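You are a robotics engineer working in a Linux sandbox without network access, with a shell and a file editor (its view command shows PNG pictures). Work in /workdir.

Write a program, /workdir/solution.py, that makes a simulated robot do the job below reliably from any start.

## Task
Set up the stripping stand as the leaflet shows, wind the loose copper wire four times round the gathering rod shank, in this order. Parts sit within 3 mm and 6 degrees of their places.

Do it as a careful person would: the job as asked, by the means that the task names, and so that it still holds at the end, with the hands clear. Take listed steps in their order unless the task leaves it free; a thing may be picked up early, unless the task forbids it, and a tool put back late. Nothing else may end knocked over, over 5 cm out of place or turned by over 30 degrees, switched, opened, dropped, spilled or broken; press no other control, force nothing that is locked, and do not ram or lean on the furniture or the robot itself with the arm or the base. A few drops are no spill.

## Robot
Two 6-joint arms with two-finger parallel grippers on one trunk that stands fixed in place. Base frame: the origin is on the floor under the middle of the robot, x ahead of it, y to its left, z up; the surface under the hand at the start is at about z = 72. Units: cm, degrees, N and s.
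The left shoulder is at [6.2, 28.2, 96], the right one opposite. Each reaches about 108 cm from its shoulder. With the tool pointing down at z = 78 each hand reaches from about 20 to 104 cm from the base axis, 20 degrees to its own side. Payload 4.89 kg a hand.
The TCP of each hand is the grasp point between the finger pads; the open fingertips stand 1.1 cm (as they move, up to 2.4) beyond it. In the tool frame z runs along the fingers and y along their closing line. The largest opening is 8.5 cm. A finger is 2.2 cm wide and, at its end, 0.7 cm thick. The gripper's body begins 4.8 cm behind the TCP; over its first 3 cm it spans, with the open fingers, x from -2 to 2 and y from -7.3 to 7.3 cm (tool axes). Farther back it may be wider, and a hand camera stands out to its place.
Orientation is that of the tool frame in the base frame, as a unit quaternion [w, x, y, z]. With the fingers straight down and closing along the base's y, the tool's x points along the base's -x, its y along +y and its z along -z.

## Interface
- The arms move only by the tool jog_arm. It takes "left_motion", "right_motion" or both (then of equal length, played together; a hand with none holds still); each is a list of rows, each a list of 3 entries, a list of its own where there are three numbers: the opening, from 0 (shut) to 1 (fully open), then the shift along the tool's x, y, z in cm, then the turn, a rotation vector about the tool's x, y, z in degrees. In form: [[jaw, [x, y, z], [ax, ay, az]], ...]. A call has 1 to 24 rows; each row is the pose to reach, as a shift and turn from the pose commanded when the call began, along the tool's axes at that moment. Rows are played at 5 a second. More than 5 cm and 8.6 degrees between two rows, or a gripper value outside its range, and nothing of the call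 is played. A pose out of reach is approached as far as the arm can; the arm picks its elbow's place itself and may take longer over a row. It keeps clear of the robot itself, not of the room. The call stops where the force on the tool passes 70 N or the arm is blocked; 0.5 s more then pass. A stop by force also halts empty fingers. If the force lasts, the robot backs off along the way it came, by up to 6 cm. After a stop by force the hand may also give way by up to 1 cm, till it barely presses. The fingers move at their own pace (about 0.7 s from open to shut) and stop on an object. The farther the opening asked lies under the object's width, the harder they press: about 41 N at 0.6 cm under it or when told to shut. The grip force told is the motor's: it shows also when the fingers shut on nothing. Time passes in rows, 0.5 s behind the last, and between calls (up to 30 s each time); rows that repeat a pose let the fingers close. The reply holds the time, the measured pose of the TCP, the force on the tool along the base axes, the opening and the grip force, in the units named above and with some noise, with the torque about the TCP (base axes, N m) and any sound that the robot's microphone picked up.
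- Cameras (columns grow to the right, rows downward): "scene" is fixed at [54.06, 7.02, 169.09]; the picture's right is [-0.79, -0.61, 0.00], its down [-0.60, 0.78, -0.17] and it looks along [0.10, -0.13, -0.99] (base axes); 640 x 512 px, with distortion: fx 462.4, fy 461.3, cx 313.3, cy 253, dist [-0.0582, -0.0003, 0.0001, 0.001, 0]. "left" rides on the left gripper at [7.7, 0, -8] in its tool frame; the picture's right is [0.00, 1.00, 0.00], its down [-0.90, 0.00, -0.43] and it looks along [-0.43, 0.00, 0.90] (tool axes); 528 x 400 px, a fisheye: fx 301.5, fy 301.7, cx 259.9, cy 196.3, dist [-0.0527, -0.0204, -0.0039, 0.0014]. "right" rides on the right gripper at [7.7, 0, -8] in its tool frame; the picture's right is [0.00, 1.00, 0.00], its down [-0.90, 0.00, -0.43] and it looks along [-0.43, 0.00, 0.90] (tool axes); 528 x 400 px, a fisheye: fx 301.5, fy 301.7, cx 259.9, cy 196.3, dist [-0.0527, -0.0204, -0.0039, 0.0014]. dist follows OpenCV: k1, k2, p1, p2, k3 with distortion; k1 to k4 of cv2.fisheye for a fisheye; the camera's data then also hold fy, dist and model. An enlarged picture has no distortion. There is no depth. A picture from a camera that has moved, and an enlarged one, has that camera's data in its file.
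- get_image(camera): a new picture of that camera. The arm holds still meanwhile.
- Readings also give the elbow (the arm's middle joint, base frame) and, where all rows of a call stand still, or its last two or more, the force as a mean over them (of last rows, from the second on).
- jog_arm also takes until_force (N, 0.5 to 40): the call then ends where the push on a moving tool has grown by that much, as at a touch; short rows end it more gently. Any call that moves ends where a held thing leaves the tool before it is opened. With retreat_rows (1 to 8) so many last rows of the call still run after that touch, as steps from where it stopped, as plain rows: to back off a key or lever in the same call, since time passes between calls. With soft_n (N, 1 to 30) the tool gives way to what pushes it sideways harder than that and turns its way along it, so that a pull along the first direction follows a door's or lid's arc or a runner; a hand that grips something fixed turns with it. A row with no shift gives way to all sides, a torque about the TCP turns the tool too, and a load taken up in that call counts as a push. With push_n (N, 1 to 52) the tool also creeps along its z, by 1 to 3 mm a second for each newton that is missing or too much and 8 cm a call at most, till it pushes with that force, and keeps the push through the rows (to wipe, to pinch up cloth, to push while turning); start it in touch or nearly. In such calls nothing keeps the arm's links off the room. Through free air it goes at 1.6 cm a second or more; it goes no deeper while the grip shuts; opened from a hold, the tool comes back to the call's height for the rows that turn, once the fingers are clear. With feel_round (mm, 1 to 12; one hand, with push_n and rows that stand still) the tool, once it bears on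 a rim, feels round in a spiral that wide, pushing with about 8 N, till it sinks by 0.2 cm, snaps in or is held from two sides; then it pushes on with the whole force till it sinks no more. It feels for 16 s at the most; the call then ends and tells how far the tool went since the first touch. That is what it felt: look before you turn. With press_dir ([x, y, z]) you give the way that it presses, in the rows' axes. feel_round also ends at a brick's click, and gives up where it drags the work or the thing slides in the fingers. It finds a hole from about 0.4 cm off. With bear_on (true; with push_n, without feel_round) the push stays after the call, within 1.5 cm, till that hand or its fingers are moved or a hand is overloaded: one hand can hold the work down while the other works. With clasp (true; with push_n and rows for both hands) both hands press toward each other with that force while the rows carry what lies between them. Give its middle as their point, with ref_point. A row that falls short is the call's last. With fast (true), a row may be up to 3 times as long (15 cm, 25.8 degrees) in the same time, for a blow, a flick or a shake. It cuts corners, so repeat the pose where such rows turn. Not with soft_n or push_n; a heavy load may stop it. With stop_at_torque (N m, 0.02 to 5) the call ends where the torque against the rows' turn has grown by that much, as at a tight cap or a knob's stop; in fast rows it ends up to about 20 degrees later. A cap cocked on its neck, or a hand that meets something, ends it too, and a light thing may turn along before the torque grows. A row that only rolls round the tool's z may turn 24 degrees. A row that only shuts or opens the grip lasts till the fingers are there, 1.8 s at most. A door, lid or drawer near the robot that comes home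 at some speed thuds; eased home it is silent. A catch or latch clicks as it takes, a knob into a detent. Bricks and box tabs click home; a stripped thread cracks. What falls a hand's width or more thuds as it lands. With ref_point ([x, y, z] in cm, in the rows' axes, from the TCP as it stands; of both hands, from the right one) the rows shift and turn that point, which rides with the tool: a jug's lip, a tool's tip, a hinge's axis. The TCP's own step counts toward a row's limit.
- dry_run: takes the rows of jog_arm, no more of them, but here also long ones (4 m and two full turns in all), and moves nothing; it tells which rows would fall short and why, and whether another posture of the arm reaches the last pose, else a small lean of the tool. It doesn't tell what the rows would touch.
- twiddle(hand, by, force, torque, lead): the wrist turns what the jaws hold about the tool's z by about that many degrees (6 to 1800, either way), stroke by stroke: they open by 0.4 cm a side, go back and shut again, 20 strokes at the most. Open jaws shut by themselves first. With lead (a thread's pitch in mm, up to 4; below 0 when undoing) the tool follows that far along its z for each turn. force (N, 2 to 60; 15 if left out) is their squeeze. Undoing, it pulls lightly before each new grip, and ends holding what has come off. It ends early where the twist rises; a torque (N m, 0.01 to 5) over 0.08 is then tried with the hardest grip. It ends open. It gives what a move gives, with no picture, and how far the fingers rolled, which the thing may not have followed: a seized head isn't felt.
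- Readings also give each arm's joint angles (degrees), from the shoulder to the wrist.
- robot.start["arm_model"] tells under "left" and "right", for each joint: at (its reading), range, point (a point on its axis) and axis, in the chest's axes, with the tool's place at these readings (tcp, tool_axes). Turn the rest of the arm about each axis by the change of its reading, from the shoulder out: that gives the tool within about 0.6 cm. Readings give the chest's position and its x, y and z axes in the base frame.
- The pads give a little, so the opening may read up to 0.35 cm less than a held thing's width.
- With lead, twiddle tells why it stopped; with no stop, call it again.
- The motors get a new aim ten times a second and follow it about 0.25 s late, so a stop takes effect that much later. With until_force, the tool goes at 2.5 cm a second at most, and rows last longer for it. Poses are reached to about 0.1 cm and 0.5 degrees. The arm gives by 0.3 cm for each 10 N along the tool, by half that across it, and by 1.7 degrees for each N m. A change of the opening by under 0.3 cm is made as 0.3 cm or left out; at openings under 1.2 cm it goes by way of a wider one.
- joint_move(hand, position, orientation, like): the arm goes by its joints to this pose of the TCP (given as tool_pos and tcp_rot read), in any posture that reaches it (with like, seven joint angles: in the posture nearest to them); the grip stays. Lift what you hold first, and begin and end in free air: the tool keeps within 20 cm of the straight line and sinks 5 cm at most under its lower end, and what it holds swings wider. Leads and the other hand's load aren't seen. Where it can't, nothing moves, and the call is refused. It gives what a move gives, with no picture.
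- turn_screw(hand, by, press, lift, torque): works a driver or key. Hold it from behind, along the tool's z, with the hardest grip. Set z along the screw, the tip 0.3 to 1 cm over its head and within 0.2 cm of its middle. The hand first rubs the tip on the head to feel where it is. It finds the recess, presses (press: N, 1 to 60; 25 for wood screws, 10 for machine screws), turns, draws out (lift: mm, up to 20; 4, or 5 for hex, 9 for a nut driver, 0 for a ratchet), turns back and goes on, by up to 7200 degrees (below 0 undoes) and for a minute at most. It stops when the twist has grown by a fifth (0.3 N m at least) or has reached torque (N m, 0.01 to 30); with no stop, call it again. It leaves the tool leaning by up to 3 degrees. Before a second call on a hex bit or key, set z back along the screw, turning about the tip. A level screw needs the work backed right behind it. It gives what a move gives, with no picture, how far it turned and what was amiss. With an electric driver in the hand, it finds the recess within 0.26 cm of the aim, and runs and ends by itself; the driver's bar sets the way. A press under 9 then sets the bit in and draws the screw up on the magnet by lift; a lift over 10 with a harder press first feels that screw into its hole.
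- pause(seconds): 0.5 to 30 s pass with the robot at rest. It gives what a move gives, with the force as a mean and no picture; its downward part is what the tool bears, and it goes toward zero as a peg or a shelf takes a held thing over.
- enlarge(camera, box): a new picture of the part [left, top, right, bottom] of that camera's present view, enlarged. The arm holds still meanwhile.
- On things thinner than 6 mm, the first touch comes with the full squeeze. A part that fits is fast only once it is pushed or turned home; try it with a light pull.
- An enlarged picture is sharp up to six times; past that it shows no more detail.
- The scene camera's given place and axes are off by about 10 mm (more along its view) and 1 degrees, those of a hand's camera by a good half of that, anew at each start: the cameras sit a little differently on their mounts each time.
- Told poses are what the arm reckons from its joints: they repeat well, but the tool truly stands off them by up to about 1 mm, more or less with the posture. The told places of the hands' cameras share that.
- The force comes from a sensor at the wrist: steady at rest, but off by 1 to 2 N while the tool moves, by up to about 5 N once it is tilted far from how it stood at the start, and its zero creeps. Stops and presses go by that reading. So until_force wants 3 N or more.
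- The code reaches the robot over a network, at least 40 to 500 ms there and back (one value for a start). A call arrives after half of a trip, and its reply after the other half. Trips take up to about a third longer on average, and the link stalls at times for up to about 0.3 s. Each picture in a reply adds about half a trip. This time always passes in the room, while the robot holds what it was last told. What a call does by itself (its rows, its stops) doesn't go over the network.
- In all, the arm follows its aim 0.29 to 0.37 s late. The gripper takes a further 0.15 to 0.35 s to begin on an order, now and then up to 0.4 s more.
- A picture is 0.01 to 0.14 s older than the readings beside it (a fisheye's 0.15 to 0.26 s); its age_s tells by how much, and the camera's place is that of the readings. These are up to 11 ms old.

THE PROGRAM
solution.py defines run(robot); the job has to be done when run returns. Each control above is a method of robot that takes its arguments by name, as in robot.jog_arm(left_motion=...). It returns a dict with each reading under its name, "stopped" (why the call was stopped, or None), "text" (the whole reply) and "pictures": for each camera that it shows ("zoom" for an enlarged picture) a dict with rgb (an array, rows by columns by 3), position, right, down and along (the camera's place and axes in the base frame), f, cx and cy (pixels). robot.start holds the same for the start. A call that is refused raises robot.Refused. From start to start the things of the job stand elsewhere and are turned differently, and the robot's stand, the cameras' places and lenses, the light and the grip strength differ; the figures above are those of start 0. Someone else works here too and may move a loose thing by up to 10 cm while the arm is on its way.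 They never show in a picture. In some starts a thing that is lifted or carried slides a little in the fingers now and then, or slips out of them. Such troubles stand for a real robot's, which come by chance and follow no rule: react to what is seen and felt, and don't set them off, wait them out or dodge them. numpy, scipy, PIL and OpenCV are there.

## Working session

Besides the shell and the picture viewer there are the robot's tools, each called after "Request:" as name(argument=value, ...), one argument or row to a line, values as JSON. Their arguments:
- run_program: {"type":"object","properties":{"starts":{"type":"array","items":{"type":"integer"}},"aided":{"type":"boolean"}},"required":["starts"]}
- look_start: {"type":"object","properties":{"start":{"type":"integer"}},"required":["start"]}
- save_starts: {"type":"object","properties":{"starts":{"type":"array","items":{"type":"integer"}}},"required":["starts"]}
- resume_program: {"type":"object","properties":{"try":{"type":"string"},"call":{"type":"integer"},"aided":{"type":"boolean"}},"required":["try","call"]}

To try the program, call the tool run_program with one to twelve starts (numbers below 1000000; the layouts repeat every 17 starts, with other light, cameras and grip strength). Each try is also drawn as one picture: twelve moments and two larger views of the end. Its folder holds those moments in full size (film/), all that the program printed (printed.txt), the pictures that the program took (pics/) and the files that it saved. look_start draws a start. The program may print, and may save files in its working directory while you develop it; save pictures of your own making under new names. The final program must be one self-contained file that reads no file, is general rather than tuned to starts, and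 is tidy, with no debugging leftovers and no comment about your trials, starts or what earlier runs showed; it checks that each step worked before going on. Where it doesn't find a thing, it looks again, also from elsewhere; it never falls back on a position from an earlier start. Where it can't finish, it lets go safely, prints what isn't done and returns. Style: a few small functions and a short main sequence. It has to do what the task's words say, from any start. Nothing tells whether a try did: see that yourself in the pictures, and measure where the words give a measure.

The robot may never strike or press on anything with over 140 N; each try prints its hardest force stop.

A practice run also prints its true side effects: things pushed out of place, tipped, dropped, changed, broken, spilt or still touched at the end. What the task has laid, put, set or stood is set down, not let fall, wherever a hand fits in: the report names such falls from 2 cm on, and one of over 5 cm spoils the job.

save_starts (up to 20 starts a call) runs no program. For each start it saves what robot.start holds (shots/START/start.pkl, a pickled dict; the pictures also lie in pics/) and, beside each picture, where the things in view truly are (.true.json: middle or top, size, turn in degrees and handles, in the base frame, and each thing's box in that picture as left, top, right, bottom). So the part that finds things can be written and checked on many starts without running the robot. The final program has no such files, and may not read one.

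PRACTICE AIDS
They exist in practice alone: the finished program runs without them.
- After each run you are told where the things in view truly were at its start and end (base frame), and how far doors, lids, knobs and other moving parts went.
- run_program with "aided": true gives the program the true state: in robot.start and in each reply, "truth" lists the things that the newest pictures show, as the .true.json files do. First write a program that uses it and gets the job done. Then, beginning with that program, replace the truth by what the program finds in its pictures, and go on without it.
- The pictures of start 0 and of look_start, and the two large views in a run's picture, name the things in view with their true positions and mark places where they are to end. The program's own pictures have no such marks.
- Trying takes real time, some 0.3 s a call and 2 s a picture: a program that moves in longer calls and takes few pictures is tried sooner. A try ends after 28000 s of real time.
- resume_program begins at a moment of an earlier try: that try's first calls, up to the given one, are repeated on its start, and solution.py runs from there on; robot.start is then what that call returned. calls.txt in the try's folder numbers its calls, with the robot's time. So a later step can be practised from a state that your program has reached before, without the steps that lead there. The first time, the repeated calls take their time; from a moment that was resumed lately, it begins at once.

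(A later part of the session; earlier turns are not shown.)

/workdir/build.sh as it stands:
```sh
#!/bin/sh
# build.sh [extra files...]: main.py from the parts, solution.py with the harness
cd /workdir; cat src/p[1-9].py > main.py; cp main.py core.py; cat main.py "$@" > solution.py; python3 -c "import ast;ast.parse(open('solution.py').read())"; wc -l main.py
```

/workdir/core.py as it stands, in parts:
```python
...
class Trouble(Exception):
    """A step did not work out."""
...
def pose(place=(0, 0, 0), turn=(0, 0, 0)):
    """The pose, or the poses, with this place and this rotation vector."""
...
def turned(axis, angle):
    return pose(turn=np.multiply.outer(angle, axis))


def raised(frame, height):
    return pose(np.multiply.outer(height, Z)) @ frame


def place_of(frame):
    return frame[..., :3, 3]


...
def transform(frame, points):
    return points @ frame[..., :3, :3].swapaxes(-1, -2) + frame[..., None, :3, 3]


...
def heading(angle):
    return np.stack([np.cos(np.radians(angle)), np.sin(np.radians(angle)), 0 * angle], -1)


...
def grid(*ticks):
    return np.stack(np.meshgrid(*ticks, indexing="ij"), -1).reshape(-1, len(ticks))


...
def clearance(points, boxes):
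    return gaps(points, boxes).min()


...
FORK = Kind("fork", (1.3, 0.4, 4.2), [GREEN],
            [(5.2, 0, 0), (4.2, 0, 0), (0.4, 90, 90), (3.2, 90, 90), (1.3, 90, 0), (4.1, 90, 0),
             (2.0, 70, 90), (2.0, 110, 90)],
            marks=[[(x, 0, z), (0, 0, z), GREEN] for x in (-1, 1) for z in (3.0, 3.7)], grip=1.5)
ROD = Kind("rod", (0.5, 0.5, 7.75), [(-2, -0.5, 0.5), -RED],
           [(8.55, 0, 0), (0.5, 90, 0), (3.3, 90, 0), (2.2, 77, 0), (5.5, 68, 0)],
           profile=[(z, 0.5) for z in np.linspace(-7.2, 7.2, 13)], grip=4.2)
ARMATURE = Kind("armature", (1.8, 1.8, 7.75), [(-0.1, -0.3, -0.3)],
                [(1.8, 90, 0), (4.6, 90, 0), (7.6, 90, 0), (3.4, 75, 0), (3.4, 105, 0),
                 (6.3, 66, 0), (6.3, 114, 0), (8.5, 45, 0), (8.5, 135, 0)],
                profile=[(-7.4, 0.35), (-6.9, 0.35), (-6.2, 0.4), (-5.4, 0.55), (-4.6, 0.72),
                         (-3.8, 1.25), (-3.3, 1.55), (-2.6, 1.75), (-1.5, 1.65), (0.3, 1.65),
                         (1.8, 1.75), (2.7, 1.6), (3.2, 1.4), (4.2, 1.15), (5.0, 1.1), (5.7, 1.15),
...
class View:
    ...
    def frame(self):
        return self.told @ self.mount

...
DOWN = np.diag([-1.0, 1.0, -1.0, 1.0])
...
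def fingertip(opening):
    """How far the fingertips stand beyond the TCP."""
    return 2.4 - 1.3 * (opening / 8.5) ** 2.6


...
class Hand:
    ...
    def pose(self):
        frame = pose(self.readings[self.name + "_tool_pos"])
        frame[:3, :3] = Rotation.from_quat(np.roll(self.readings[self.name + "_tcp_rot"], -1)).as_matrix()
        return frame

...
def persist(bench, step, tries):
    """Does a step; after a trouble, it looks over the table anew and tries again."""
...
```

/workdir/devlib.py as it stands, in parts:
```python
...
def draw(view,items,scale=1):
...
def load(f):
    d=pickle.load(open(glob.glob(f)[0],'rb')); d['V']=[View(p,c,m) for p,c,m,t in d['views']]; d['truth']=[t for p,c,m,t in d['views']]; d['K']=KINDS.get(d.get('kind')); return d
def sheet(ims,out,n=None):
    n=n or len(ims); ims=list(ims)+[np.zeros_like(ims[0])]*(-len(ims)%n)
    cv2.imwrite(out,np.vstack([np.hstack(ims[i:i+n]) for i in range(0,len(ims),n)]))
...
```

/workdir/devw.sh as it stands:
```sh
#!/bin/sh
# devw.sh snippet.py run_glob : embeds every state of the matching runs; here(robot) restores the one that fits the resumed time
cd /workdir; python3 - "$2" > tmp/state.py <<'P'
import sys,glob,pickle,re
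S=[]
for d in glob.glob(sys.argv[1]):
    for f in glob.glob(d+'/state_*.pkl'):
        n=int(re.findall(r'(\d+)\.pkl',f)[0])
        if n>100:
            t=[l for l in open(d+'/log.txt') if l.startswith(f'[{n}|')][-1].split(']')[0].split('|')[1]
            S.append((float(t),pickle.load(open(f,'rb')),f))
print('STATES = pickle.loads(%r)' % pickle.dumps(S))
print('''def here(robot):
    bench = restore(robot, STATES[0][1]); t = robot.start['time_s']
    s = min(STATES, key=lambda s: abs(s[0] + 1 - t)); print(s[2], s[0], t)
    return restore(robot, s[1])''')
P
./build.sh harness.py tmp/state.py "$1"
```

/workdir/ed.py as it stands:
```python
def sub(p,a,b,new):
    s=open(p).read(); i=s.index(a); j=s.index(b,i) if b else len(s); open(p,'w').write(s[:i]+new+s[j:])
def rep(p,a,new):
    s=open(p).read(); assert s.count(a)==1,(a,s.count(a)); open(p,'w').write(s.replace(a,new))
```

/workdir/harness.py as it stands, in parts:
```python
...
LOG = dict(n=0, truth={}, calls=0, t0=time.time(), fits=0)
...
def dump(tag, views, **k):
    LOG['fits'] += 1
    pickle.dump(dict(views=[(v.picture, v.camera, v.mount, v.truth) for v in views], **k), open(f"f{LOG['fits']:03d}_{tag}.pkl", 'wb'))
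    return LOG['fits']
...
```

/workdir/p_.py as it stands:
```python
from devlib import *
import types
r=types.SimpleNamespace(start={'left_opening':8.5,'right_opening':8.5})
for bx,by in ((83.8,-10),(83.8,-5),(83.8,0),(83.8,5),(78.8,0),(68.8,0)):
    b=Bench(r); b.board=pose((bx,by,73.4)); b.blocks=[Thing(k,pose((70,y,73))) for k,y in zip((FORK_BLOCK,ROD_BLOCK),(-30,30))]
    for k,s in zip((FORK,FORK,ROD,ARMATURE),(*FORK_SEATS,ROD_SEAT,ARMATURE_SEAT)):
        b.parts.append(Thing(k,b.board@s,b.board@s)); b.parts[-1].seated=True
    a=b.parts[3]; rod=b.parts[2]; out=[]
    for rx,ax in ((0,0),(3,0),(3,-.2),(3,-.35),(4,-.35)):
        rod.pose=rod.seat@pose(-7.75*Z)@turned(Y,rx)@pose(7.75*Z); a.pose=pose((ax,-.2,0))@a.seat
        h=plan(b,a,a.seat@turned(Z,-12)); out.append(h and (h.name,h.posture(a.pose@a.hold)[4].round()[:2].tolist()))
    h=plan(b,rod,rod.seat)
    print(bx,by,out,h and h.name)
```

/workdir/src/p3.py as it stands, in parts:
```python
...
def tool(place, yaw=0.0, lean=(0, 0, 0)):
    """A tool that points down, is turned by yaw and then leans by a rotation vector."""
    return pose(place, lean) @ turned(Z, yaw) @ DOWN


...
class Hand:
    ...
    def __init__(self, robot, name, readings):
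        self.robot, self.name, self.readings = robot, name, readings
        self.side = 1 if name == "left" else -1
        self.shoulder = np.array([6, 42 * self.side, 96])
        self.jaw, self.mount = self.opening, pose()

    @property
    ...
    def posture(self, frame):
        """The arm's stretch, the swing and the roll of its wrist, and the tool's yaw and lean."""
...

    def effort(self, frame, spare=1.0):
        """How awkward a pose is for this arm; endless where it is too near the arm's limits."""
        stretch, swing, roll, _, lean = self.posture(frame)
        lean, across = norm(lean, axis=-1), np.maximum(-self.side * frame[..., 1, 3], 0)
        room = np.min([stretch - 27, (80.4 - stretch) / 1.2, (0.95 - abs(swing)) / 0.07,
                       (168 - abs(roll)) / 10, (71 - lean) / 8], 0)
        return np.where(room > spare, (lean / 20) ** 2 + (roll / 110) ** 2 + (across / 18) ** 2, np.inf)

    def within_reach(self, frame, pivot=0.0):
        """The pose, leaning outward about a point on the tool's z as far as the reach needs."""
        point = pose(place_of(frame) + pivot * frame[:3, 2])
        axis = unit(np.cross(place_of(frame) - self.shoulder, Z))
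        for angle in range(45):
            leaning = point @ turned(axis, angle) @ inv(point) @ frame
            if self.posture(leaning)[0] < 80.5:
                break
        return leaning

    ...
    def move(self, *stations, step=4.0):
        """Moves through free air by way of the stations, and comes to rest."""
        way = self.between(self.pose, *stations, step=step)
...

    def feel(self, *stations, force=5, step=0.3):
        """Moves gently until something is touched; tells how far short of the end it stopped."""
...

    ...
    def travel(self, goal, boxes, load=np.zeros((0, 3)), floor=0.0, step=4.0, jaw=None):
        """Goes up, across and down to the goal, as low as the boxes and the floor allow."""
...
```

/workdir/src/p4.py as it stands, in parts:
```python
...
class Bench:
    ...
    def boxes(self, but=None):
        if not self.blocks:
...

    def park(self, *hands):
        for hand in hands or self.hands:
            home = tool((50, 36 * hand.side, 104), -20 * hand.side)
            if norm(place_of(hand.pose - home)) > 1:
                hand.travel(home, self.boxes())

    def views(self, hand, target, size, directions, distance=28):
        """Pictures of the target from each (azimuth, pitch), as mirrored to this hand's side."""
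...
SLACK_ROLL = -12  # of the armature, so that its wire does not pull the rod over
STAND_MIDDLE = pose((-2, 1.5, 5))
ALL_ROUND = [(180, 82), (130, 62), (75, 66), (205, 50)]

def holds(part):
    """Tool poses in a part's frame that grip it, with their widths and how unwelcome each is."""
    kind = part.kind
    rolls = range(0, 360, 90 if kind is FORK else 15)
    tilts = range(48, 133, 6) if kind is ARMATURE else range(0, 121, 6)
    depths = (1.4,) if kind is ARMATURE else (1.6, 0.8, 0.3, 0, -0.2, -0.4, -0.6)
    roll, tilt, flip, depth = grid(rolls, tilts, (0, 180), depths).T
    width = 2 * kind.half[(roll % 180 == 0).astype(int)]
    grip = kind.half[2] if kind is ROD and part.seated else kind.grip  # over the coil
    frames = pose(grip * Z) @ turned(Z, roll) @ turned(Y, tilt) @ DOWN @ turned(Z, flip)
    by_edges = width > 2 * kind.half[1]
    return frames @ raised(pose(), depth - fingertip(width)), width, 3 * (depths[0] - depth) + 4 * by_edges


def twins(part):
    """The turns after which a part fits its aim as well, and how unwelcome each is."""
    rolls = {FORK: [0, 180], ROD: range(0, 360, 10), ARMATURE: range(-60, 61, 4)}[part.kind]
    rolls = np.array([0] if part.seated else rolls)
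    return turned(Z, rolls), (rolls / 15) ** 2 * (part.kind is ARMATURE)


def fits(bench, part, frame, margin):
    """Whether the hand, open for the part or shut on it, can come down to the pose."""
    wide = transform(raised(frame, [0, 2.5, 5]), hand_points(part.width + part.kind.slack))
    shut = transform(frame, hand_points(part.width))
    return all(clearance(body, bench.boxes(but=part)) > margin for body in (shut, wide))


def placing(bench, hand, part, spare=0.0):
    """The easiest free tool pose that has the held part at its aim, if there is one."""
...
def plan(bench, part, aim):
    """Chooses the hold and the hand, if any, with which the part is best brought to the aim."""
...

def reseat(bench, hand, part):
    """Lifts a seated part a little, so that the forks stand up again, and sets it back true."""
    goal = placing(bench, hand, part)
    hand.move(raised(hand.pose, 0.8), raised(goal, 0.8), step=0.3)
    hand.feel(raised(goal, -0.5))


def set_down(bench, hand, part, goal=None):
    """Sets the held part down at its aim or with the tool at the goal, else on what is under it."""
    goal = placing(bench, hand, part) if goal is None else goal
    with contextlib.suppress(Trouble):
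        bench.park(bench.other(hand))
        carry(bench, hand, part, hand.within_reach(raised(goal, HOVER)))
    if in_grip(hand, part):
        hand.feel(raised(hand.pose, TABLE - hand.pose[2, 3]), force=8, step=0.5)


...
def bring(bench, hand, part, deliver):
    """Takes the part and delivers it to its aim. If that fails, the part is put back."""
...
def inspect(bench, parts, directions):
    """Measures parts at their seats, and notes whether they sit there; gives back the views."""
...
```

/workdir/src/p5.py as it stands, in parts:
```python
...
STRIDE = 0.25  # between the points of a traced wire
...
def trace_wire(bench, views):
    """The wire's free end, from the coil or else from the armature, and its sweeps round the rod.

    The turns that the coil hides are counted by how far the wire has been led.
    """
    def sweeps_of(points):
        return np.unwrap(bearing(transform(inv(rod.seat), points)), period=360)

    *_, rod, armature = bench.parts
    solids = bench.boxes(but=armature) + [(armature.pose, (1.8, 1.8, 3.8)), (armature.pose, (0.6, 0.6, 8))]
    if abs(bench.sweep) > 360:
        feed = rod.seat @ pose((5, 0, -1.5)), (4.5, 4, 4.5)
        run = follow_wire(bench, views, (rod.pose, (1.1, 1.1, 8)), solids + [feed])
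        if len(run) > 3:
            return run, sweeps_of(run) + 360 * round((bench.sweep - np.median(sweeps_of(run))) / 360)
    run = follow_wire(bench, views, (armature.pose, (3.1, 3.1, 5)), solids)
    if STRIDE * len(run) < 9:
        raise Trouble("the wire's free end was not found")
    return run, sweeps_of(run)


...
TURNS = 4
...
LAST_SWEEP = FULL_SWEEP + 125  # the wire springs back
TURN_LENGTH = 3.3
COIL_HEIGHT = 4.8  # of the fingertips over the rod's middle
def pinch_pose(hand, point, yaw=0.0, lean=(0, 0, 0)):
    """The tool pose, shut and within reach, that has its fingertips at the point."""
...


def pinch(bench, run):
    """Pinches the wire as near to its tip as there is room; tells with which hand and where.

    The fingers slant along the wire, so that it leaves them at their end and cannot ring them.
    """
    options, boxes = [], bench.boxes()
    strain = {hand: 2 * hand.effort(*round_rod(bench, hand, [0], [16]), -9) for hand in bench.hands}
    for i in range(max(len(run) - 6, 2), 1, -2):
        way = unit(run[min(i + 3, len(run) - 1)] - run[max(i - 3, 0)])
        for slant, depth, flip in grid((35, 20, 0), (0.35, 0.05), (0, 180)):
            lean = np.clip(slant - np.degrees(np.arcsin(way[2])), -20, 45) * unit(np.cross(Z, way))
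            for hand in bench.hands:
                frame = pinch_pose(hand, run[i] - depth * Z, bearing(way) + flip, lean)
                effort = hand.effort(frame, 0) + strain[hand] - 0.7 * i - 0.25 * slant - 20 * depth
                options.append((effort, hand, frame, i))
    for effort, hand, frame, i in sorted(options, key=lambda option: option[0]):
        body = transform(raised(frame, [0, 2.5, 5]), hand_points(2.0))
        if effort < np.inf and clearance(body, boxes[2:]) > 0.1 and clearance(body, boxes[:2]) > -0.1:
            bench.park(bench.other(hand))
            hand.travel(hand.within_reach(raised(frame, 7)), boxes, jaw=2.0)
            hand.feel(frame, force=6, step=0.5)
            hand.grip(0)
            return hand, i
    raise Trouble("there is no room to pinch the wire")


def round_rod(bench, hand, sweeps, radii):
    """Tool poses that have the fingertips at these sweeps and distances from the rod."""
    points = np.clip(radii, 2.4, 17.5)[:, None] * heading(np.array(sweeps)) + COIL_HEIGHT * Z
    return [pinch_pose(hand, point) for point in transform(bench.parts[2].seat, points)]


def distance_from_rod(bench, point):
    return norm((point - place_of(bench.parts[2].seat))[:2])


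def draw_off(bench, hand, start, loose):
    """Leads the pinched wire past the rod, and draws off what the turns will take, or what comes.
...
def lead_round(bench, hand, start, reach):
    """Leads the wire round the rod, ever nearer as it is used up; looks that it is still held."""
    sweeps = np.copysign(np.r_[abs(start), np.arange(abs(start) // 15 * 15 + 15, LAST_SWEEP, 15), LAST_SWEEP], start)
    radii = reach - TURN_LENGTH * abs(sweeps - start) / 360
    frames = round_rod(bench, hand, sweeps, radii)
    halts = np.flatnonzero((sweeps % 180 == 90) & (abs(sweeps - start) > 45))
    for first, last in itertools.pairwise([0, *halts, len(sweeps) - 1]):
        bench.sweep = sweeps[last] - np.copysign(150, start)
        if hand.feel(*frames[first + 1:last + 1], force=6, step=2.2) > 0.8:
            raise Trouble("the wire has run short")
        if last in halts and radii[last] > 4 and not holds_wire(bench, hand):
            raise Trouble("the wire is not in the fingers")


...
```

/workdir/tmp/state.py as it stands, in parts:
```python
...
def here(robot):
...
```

View /workdir/tmp/a.png

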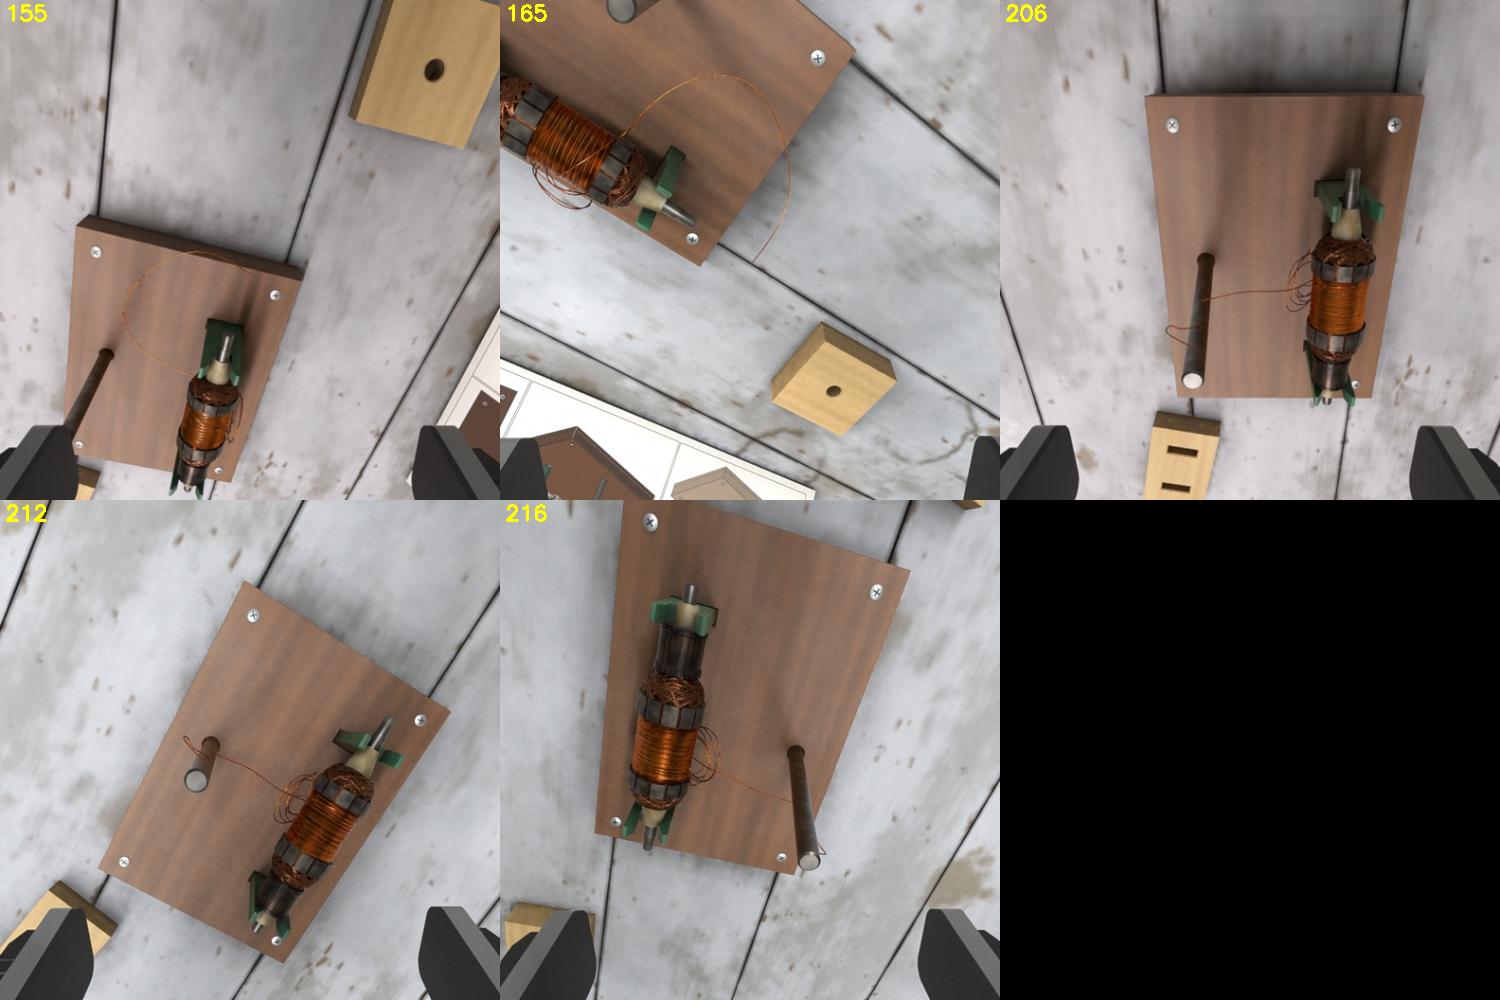

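```bash
cd /workdir && rm -rf src_v6 && cp -r src src_v6 && python3 - <<'E'
from ed import *
sub('src/p4.py','def holds(part):','def twins(','''def holds(part):
    """Tool poses in a part's frame that grip it, with their widths and how unwelcome each is."""
    kind = part.kind
    rolls = range(0, 360, 90 if kind is FORK else 15)
    tilts = range(60 * (kind is ARMATURE), 121, 6)
    depths = (1.4,) if kind is ARMATURE else (1.6, 0.8, 0.3, 0, -0.2, -0.4, -0.6)
    roll, tilt, flip, depth = grid(rolls, tilts, (0, 180), depths).T
    grip, half = CLEAR_OF_WIRE[kind] if part.seated else (kind.grip, kind.half)
    width = 2 * np.array(half)[(roll % 180 == 0).astype(int)]
    frames = pose(grip * Z) @ turned(Z, roll) @ turned(Y, tilt) @ DOWN @ turned(Z, flip)
    by_edges = width > 2 * half[1]
    return frames @ raised(pose(), depth - fingertip(width)), width, 3 * (depths[0] - depth) + 4 * by_edges


''')
rep('src/p4.py','STAND_MIDDLE =','''CLEAR_OF_WIRE = {ROD: (7.75, (0.5, 0.5)), ARMATURE: (4.75, (1.2, 1.2))}  # z and half width of a grip
STAND_MIDDLE =''')
rep('src/p4.py','''    return all(clearance(body, bench.boxes(but=part)) > margin for body in (shut, wide))''',
'''    margin = -0.25 if part.seated else margin  # the forks give way
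    return all(clearance(body, bench.boxes(but=part)) > margin for body in (shut, wide))''')
sub('src/p5.py','def round_rod(','def distance_from_rod(','''def round_rod(bench, hand, sweeps, radii):
    """Tool poses that have the fingertips at these sweeps and distances from the rod.

    Past the fourth turn the hand turns along, so that the wire runs straight out of the pinch.
    """
    points = np.clip(radii, 2.4, 17.5)[:, None] * heading(np.array(sweeps)) + COIL_HEIGHT * Z
    yaws = np.clip(sweeps - np.clip(sweeps, -360 * TURNS, 360 * TURNS), -150 - 25 * hand.side, 150 - 25 * hand.side)
    return [pinch_pose(hand, point, yaw) for point, yaw in zip(transform(bench.parts[2].seat, points), yaws)]


''')
rep('src/p5.py','range(max(len(run) - 6, 2), 1, -2)','range(max(len(run) - 4, 2), 1, -2)')
rep('src/p5.py','- 0.7 * i - 0.25 * slant - 20 * depth','- 2 * i - 0.25 * slant - 20 * depth + 0.02 * flip')
rep('src/p5.py','''    halts = np.flatnonzero((sweeps % 180 == 90) & (abs(sweeps - start) > 45))''','''    halts = np.flatnonzero((sweeps % 180 == 90) & (abs(sweeps - start) > 45) & (abs(sweeps) < 360 * TURNS))''')
rep('src/p5.py','''        if len(run) > 3:
''','''        if STRIDE * len(run) > 13 + TURN_LENGTH * (LAST_SWEEP - abs(bench.sweep)) / 360:
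            raise Trouble("the wire has come off the rod")
        if len(run) > 5:
''')
E
cat > tmp/snip2.py <<'E'
def closeups(bench):
    rod = place_of(bench.parts[2].seat)
    dump('coil', [v for hand in bench.hands for v in bench.views(hand, rod + 2 * Z, 4.5, [(100, 35), (160, 35)], 22)])
_restore = restore
def restore(robot, state):
    bench = _restore(robot, state); bench.sweep = state.get('sweep', 0.0); return bench
def _run(robot):
    bench = here(robot)
    try:
        persist(bench, set_up_and_wind, 2); print('wound')
    finally:
        closeups(bench); bench.park()
E
./devw.sh tmp/snip2.py 'runs/033_start[56][7232]'; python3 p_.py; ls runs/033_start5[73]/state* runs/033_start62/state*
```

```text
1136 main.py
83.8 -10 [('right', [0.0, -15.0]), ('right', [0.0, -15.0]), ('right', [0.0, -15.0]), ('right', [0.0, -15.0]), ('right', [0.0, -15.0])] right
83.8 -5 [('right', [0.0, -15.0]), ('right', [0.0, -15.0]), ('right', [0.0, -15.0]), ('right', [0.0, -15.0]), ('right', [0.0, -15.0])] right
83.8 0 [('right', [0.0, -15.0]), ('right', [0.0, -15.0]), ('right', [0.0, -15.0]), ('right', [0.0, -15.0]), ('right', [0.0, -15.0])] left
83.8 5 [('right', [6.0, -15.0]), ('right', [6.0, -15.0]), ('right', [6.0, -15.0]), ('right', [6.0, -15.0]), ('right', [6.0, -15.0])] left
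78.8 0 [('left', [0.0, -15.0]), ('left', [0.0, -15.0]), ('left', [0.0, -15.0]), ('left', [0.0, -15.0]), ('left', [0.0, -15.0])] left
68.8 0 [('left', [0.0, -0.0]), ('left', [0.0, -0.0]), ('left', [0.0, -0.0]), ('left', [0.0, -0.0]), ('left', [0.0, -0.0])] left
runs/033_start53/state_107.pkl
runs/033_start53/state_133.pkl
runs/033_start53/state_153.pkl
runs/033_start53/state_200.pkl
runs/033_start53/state_23.pkl
runs/033_start53/state_230.pkl
runs/033_start53/state_58.pkl
runs/033_start53/state_82.pkl
runs/033_start57/state_123.pkl
runs/033_start57/state_143.pkl
runs/033_start57/state_190.pkl
runs/033_start57/state_220.pkl
runs/033_start57/state_23.pkl
runs/033_start57/state_230.pkl
runs/033_start57/state_257.pkl
runs/033_start57/state_277.pkl
runs/033_start57/state_307.pkl
runs/033_start57/state_337.pkl
runs/033_start57/state_366.pkl
runs/033_start57/state_48.pkl
runs/033_start57/state_72.pkl
runs/033_start57/state_97.pkl
runs/033_start62/state_125.pkl
runs/033_start62/state_146.pkl
runs/033_start62/state_219.pkl
runs/033_start62/state_23.pkl
runs/033_start62/state_251.pkl
runs/033_start62/state_283.pkl
runs/033_start62/state_313.pkl
runs/033_start62/state_323.pkl
runs/033_start62/state_344.pkl
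runs/033_start62/state_354.pkl
runs/033_start62/state_375.pkl
runs/033_start62/state_406.pkl
runs/033_start62/state_438.pkl
runs/033_start62/state_468.pkl
runs/033_start62/state_48.pkl
runs/033_start62/state_72.pkl
runs/033_start62/state_97.pkl
```

Request:
resume_program(
  try="runs/033_start57",
  call=143,
  aided=true,
)

```text
start 57: the program crashed; ended at 378 s after 0 calls; force stops 0; side effects: none; picture: runs/034_start57/film.png
truly, at the start (base frame, cm): stand fork middle [59.1, -19.2, 77.2], turned -58.0 degrees; stand fork middle [61.7, -23.4, 77.2], turned -58.0 degrees; gathering rod middle [83.2, 17.9, 80.5], turned -80.0 degrees; scorched armature middle [67.5, 17.2, 73.8], turned 21.0 degrees; loose copper wire middle [67.5, 17.5, 73.9]; gathering rod shank top [83.2, 17.9, 80.5], turned -76.0 degrees; slotted block middle [60.4, -21.3, 73.1], turned -58.0 degrees; rod block middle [83.2, 17.9, 73.4], turned -80.0 degrees
truly, at the end (base frame, cm): stand fork middle [77.3, 5.8, 77.0], turned -90.0 degrees; stand fork middle [77.3, -5.9, 77.0], turned -90.0 degrees; gathering rod middle [68.8, 1.0, 80.6], turned -103.0 degrees; scorched armature middle [77.4, 0.5, 79.6], turned -90.0 degrees; loose copper wire middle [77.3, 0.6, 79.5]; gathering rod shank top [68.8, 1.0, 80.6], turned 104.0 degrees; rod block middle [83.2, 17.9, 73.4], turned -80.0 degrees; slotted block middle [60.4, -21.3, 73.1], turned -58.0 degrees; leaflet middle [104.7, -9.5, 85.3], turned -71.0 degrees
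 _restore(robot, state); bench.sweep = state.get('sweep', 0.0); return bench
  File "solution.py", line 1278, in restore
    bench = _restore(robot, state); bench.sweep = state.get('sweep', 0.0); return bench
  [Previous line repeated 990 more times]
RecursionError: maximum recursion depth exceeded

Traceback (most recent call last):
  File "solution.py", line 1227, in run
    say('end', f"real {time.time() - LOG['t0']:.0f}s", 'pictures', LOG['n'])
    ~~~^^^^^^^^^^^^^^^^^^^^^^^^^^^^^^^^^^^^^^^^^^^^^^^^^^^^^^^^^^^^^^^^^^^^^
  File "solution.py", line 1231, in say
    (LOG.get('f') or LOG.setdefault('f', open('log.txt', 'w'))).write(f"[{LOG['calls']}|{LOG['readings']['time_s']:.0f}] {s}\n"); LOG['f'].flush()
                                                                                         ~~~^^^^^^^^^^^^
KeyError: 'readings'
```

Request:
resume_program(
  try="runs/033_start62",
  call=146,
  aided=true,
)

```text
start 62: the program crashed; ended at 362 s after 0 calls; force stops 0; side effects: none; picture: runs/035_start62/film.png
truly, at the start (base frame, cm): stand fork middle [75.4, -22.7, 77.2], turned -101.0 degrees; stand fork middle [74.5, -27.6, 77.2], turned -101.0 degrees; gathering rod middle [95.1, 20.4, 80.5], turned -88.0 degrees; scorched armature middle [74.5, 11.9, 73.8], turned 48.0 degrees; loose copper wire middle [72.4, 10.3, 73.6]; gathering rod shank top [95.1, 20.4, 80.5], turned -88.0 degrees; slotted block middle [75.0, -25.2, 73.1], turned -101.0 degrees
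truly, at the end (base frame, cm): stand fork middle [87.3, 0.8, 77.0], turned -90.0 degrees; stand fork middle [87.3, -10.9, 77.0], turned -90.0 degrees; gathering rod middle [78.8, -4.0, 80.5], turned -99.0 degrees; scorched armature middle [87.4, -4.5, 79.6], turned -90.0 degrees; loose copper wire middle [87.4, -1.9, 79.1]; gathering rod shank top [78.8, -4.0, 80.5], turned -180.0 degrees; slotted block middle [75.1, -25.3, 73.1], turned -102.0 degrees; rod block middle [95.1, 20.4, 73.4], turned -88.0 degrees
 _restore(robot, state); bench.sweep = state.get('sweep', 0.0); return bench
  File "solution.py", line 1278, in restore
    bench = _restore(robot, state); bench.sweep = state.get('sweep', 0.0); return bench
  [Previous line repeated 990 more times]
RecursionError: maximum recursion depth exceeded

Traceback (most recent call last):
  File "solution.py", line 1227, in run
    say('end', f"real {time.time() - LOG['t0']:.0f}s", 'pictures', LOG['n'])
    ~~~^^^^^^^^^^^^^^^^^^^^^^^^^^^^^^^^^^^^^^^^^^^^^^^^^^^^^^^^^^^^^^^^^^^^^
  File "solution.py", line 1231, in say
    (LOG.get('f') or LOG.setdefault('f', open('log.txt', 'w'))).write(f"[{LOG['calls']}|{LOG['readings']['time_s']:.0f}] {s}\n"); LOG['f'].flush()
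                                                                                         ~~~^^^^^^^^^^^^
KeyError: 'readings'
```

```bash
cd /workdir && tail -8 harness.py && cat > tmp/snip2.py <<'E'
def _run(robot):
    bench = here(robot)
    try:
        persist(bench, set_up_and_wind, 2); print('wound')
    finally:
        closeups(bench); bench.park()
E
./devw.sh tmp/snip2.py 'runs/033_start[56][7232]'
```

```text
def draw_off(bench, hand, start, loose):
    r = _draw_off(bench, hand, start, loose); say(f'* drawn start {start:.0f} loose {loose:.1f} ->', np.round(r, 1), hand.readings[hand.name + '_wrist_force']); return r
def closeups(bench):
    rod = place_of(bench.parts[2].seat)
    dump('coil', [v for hand in bench.hands for v in bench.views(hand, rod + 2 * Z, 4.5, [(100, 35), (160, 35)], 22)])
_restore = restore
def restore(robot, state):
    bench = _restore(robot, state); bench.sweep = state.get('sweep', 0.0); return bench
1136 main.py
```

Request:
resume_program(
  try="runs/033_start57",
  call=143,
  aided=true,
)

```text
start 57: the program ran to its end; ended at 795 s after 131 calls; force stops 1, the hardest at 83 N; side effects: none; picture: runs/036_start57/film.png
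truly, at the start (base frame, cm): stand fork middle [59.1, -19.2, 77.2], turned -58.0 degrees; stand fork middle [61.7, -23.4, 77.2], turned -58.0 degrees; gathering rod middle [83.2, 17.9, 80.5], turned -80.0 degrees; scorched armature middle [67.5, 17.2, 73.8], turned 21.0 degrees; loose copper wire middle [67.5, 17.5, 73.9]; gathering rod shank top [83.2, 17.9, 80.5], turned -76.0 degrees; slotted block middle [60.4, -21.3, 73.1], turned -58.0 degrees; rod block middle [83.2, 17.9, 73.4], turned -80.0 degrees
truly, at the end (base frame, cm): stand fork middle [77.3, 5.8, 77.0], turned -90.0 degrees; stand fork middle [77.3, -5.9, 77.0], turned -90.0 degrees; gathering rod middle [68.8, 1.0, 80.5], turned -105.0 degrees; scorched armature middle [77.4, 0.5, 79.6], turned -90.0 degrees; loose copper wire middle [69.1, -17.6, 76.9]; gathering rod shank top [68.8, 1.0, 80.5], turned 92.0 degrees; slotted block middle [60.4, -21.3, 73.1], turned -58.0 degrees
runs/033_start57/state_143.pkl 378.0 379.5
[22|430] * seen 0.05,-0.02 0.11,-0.05 0.01,0.01 0.07,0.04 true -0.03,0.01 0.07,-0.02
[22|430] * trace1 len 16.5 sweep -29..36 tip [ 8.7  6.2 -0.3]
[28|462] * drawn start 50 loose 4.2 -> [200.  15.] [3.0, 0.9, -0.4]
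[70|625] * seen 0.10,0.11 0.17,-0.04 -0.00,0.02 0.17,-0.20 true -0.03,0.01 0.17,-0.22
[100|701] * seen 0.06,-0.06 0.10,-0.04 0.01,0.04 0.04,-0.01 true -0.03,0.01 0.07,-0.02
[129|788]    !  ['left hand out of reach, approached as far as the arm can: row 12 (row 12: the arm would meet the other arm; short by 0.3 cm and 3.0 degrees)']
Trouble: the left arm was stopped on its way.
[130|792]    ! stopped in row 6 (left hand): the force on the tool passed its limit at 83 N (the readings are from after the  []
Trouble: the left arm was stopped on its way.
[131|794]    !  ['right hand out of reach, approached as far as the arm can: row 2 (row 2: the arm would meet the other arm; short by 0.4 cm and 3.0 degrees)']
^^^^^^^
  File "solution.py", line 475, in travel
    return self.move(*top, goal, step=step)
           ~~~~~~~~~^^^^^^^^^^^^^^^^^^^^^^^
  File "solution.py", line 455, in move
    raise Trouble(f"the {self.name} arm was stopped on its way")
<run_path>.Trouble: the right arm was stopped on its way

[131|795] end real 476s pictures 43
```

Request:
resume_program(
  try="runs/033_start62",
  call=146,
  aided=true,
)

```text
start 62: the program ran to its end; ended at 1520 s after 453 calls; force stops 0; side effects: none; picture: runs/037_start62/film.png
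truly, at the start (base frame, cm): stand fork middle [75.4, -22.7, 77.2], turned -101.0 degrees; stand fork middle [74.5, -27.6, 77.2], turned -101.0 degrees; gathering rod middle [95.1, 20.4, 80.5], turned -88.0 degrees; scorched armature middle [74.5, 11.9, 73.8], turned 48.0 degrees; loose copper wire middle [72.4, 10.3, 73.6]; gathering rod shank top [95.1, 20.4, 80.5], turned -88.0 degrees; slotted block middle [75.0, -25.2, 73.1], turned -101.0 degrees
truly, at the end (base frame, cm): stand fork middle [87.3, 0.8, 77.0], turned -90.0 degrees; stand fork middle [87.3, -10.9, 77.0], turned -90.0 degrees; gathering rod middle [79.0, -4.1, 80.6], turned -88.0 degrees; scorched armature middle [87.2, -4.7, 79.6], turned -91.0 degrees; loose copper wire middle [83.8, -3.7, 80.0]; gathering rod shank top [79.0, -4.1, 80.6], turned -26.0 degrees; slotted block middle [75.1, -25.3, 73.1], turned -102.0 degrees
runs/033_start62/state_146.pkl 362.0 362.9
[23|415] * seen 0.06,-0.06 0.08,-0.01 0.04,0.04 0.05,0.04 true -0.00,0.06 0.10,-0.02
[48|483] * trace1 len 18.0 sweep 21..52 tip [ 9.  11.5 -1.6]
[55|509] * drawn start 54 loose 11.1 -> [200.   14.8] [0.5, -0.1, 0.3]
[98|667] * seen 0.06,0.11 0.14,-0.03 0.27,-0.25 -0.17,-0.19 true 0.30,-0.24 -0.10,-0.22
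[129|741] * seen 0.09,-0.04 0.15,-0.07 0.33,-0.04 -0.09,-0.07 true 0.30,-0.04 -0.00,-0.12
[159|812] * seen 0.10,-0.01 0.14,-0.09 0.33,-0.01 -0.10,-0.23 true 0.30,0.06 -0.10,-0.22
[190|885] * seen 0.09,-0.02 0.12,-0.01 0.23,-0.18 -0.06,-0.10 true 0.20,-0.14 -0.00,-0.12
[220|956] * seen 0.13,-0.05 0.12,-0.05 0.30,-0.08 -0.09,-0.18 true 0.30,-0.04 -0.10,-0.22
[250|1028] * seen 0.09,-0.01 0.13,-0.11 0.30,-0.07 -0.15,-0.26 true 0.30,-0.04 -0.10,-0.32
Trouble: the parts keep creeping off their places.
[291|1123] * seen 0.10,-0.01 0.13,0.06 0.29,-0.14 -0.07,-0.00 true 0.30,-0.14 -0.00,-0.02
[321|1194] * seen 0.11,-0.04 0.08,-0.02 0.25,-0.14 -0.14,-0.14 true 0.30,-0.04 -0.10,-0.12
[352|1269] * seen 0.09,-0.00 0.14,0.03 0.23,-0.20 -0.08,-0.04 true 0.20,-0.14 -0.00,-0.02
[382|1340] * seen 0.08,-0.03 0.13,-0.02 0.24,-0.10 -0.15,-0.14 true 0.20,-0.14 -0.10,-0.22
[412|1410] * seen 0.09,-0.01 0.11,-0.03 0.26,-0.15 -0.14,-0.14 true 0.20,-0.14 -0.10,-0.22
[442|1482] * seen 0.10,-0.04 0.08,-0.05 0.17,-0.08 -0.15,-0.18 true 0.20,-0.04 -0.10,-0.22
[442|1482] * trace20 len 2.25 sweep 1530..1562 tip [-1.1  1.8  5.2]
wound
[453|1520] end real 968s pictures 138
```

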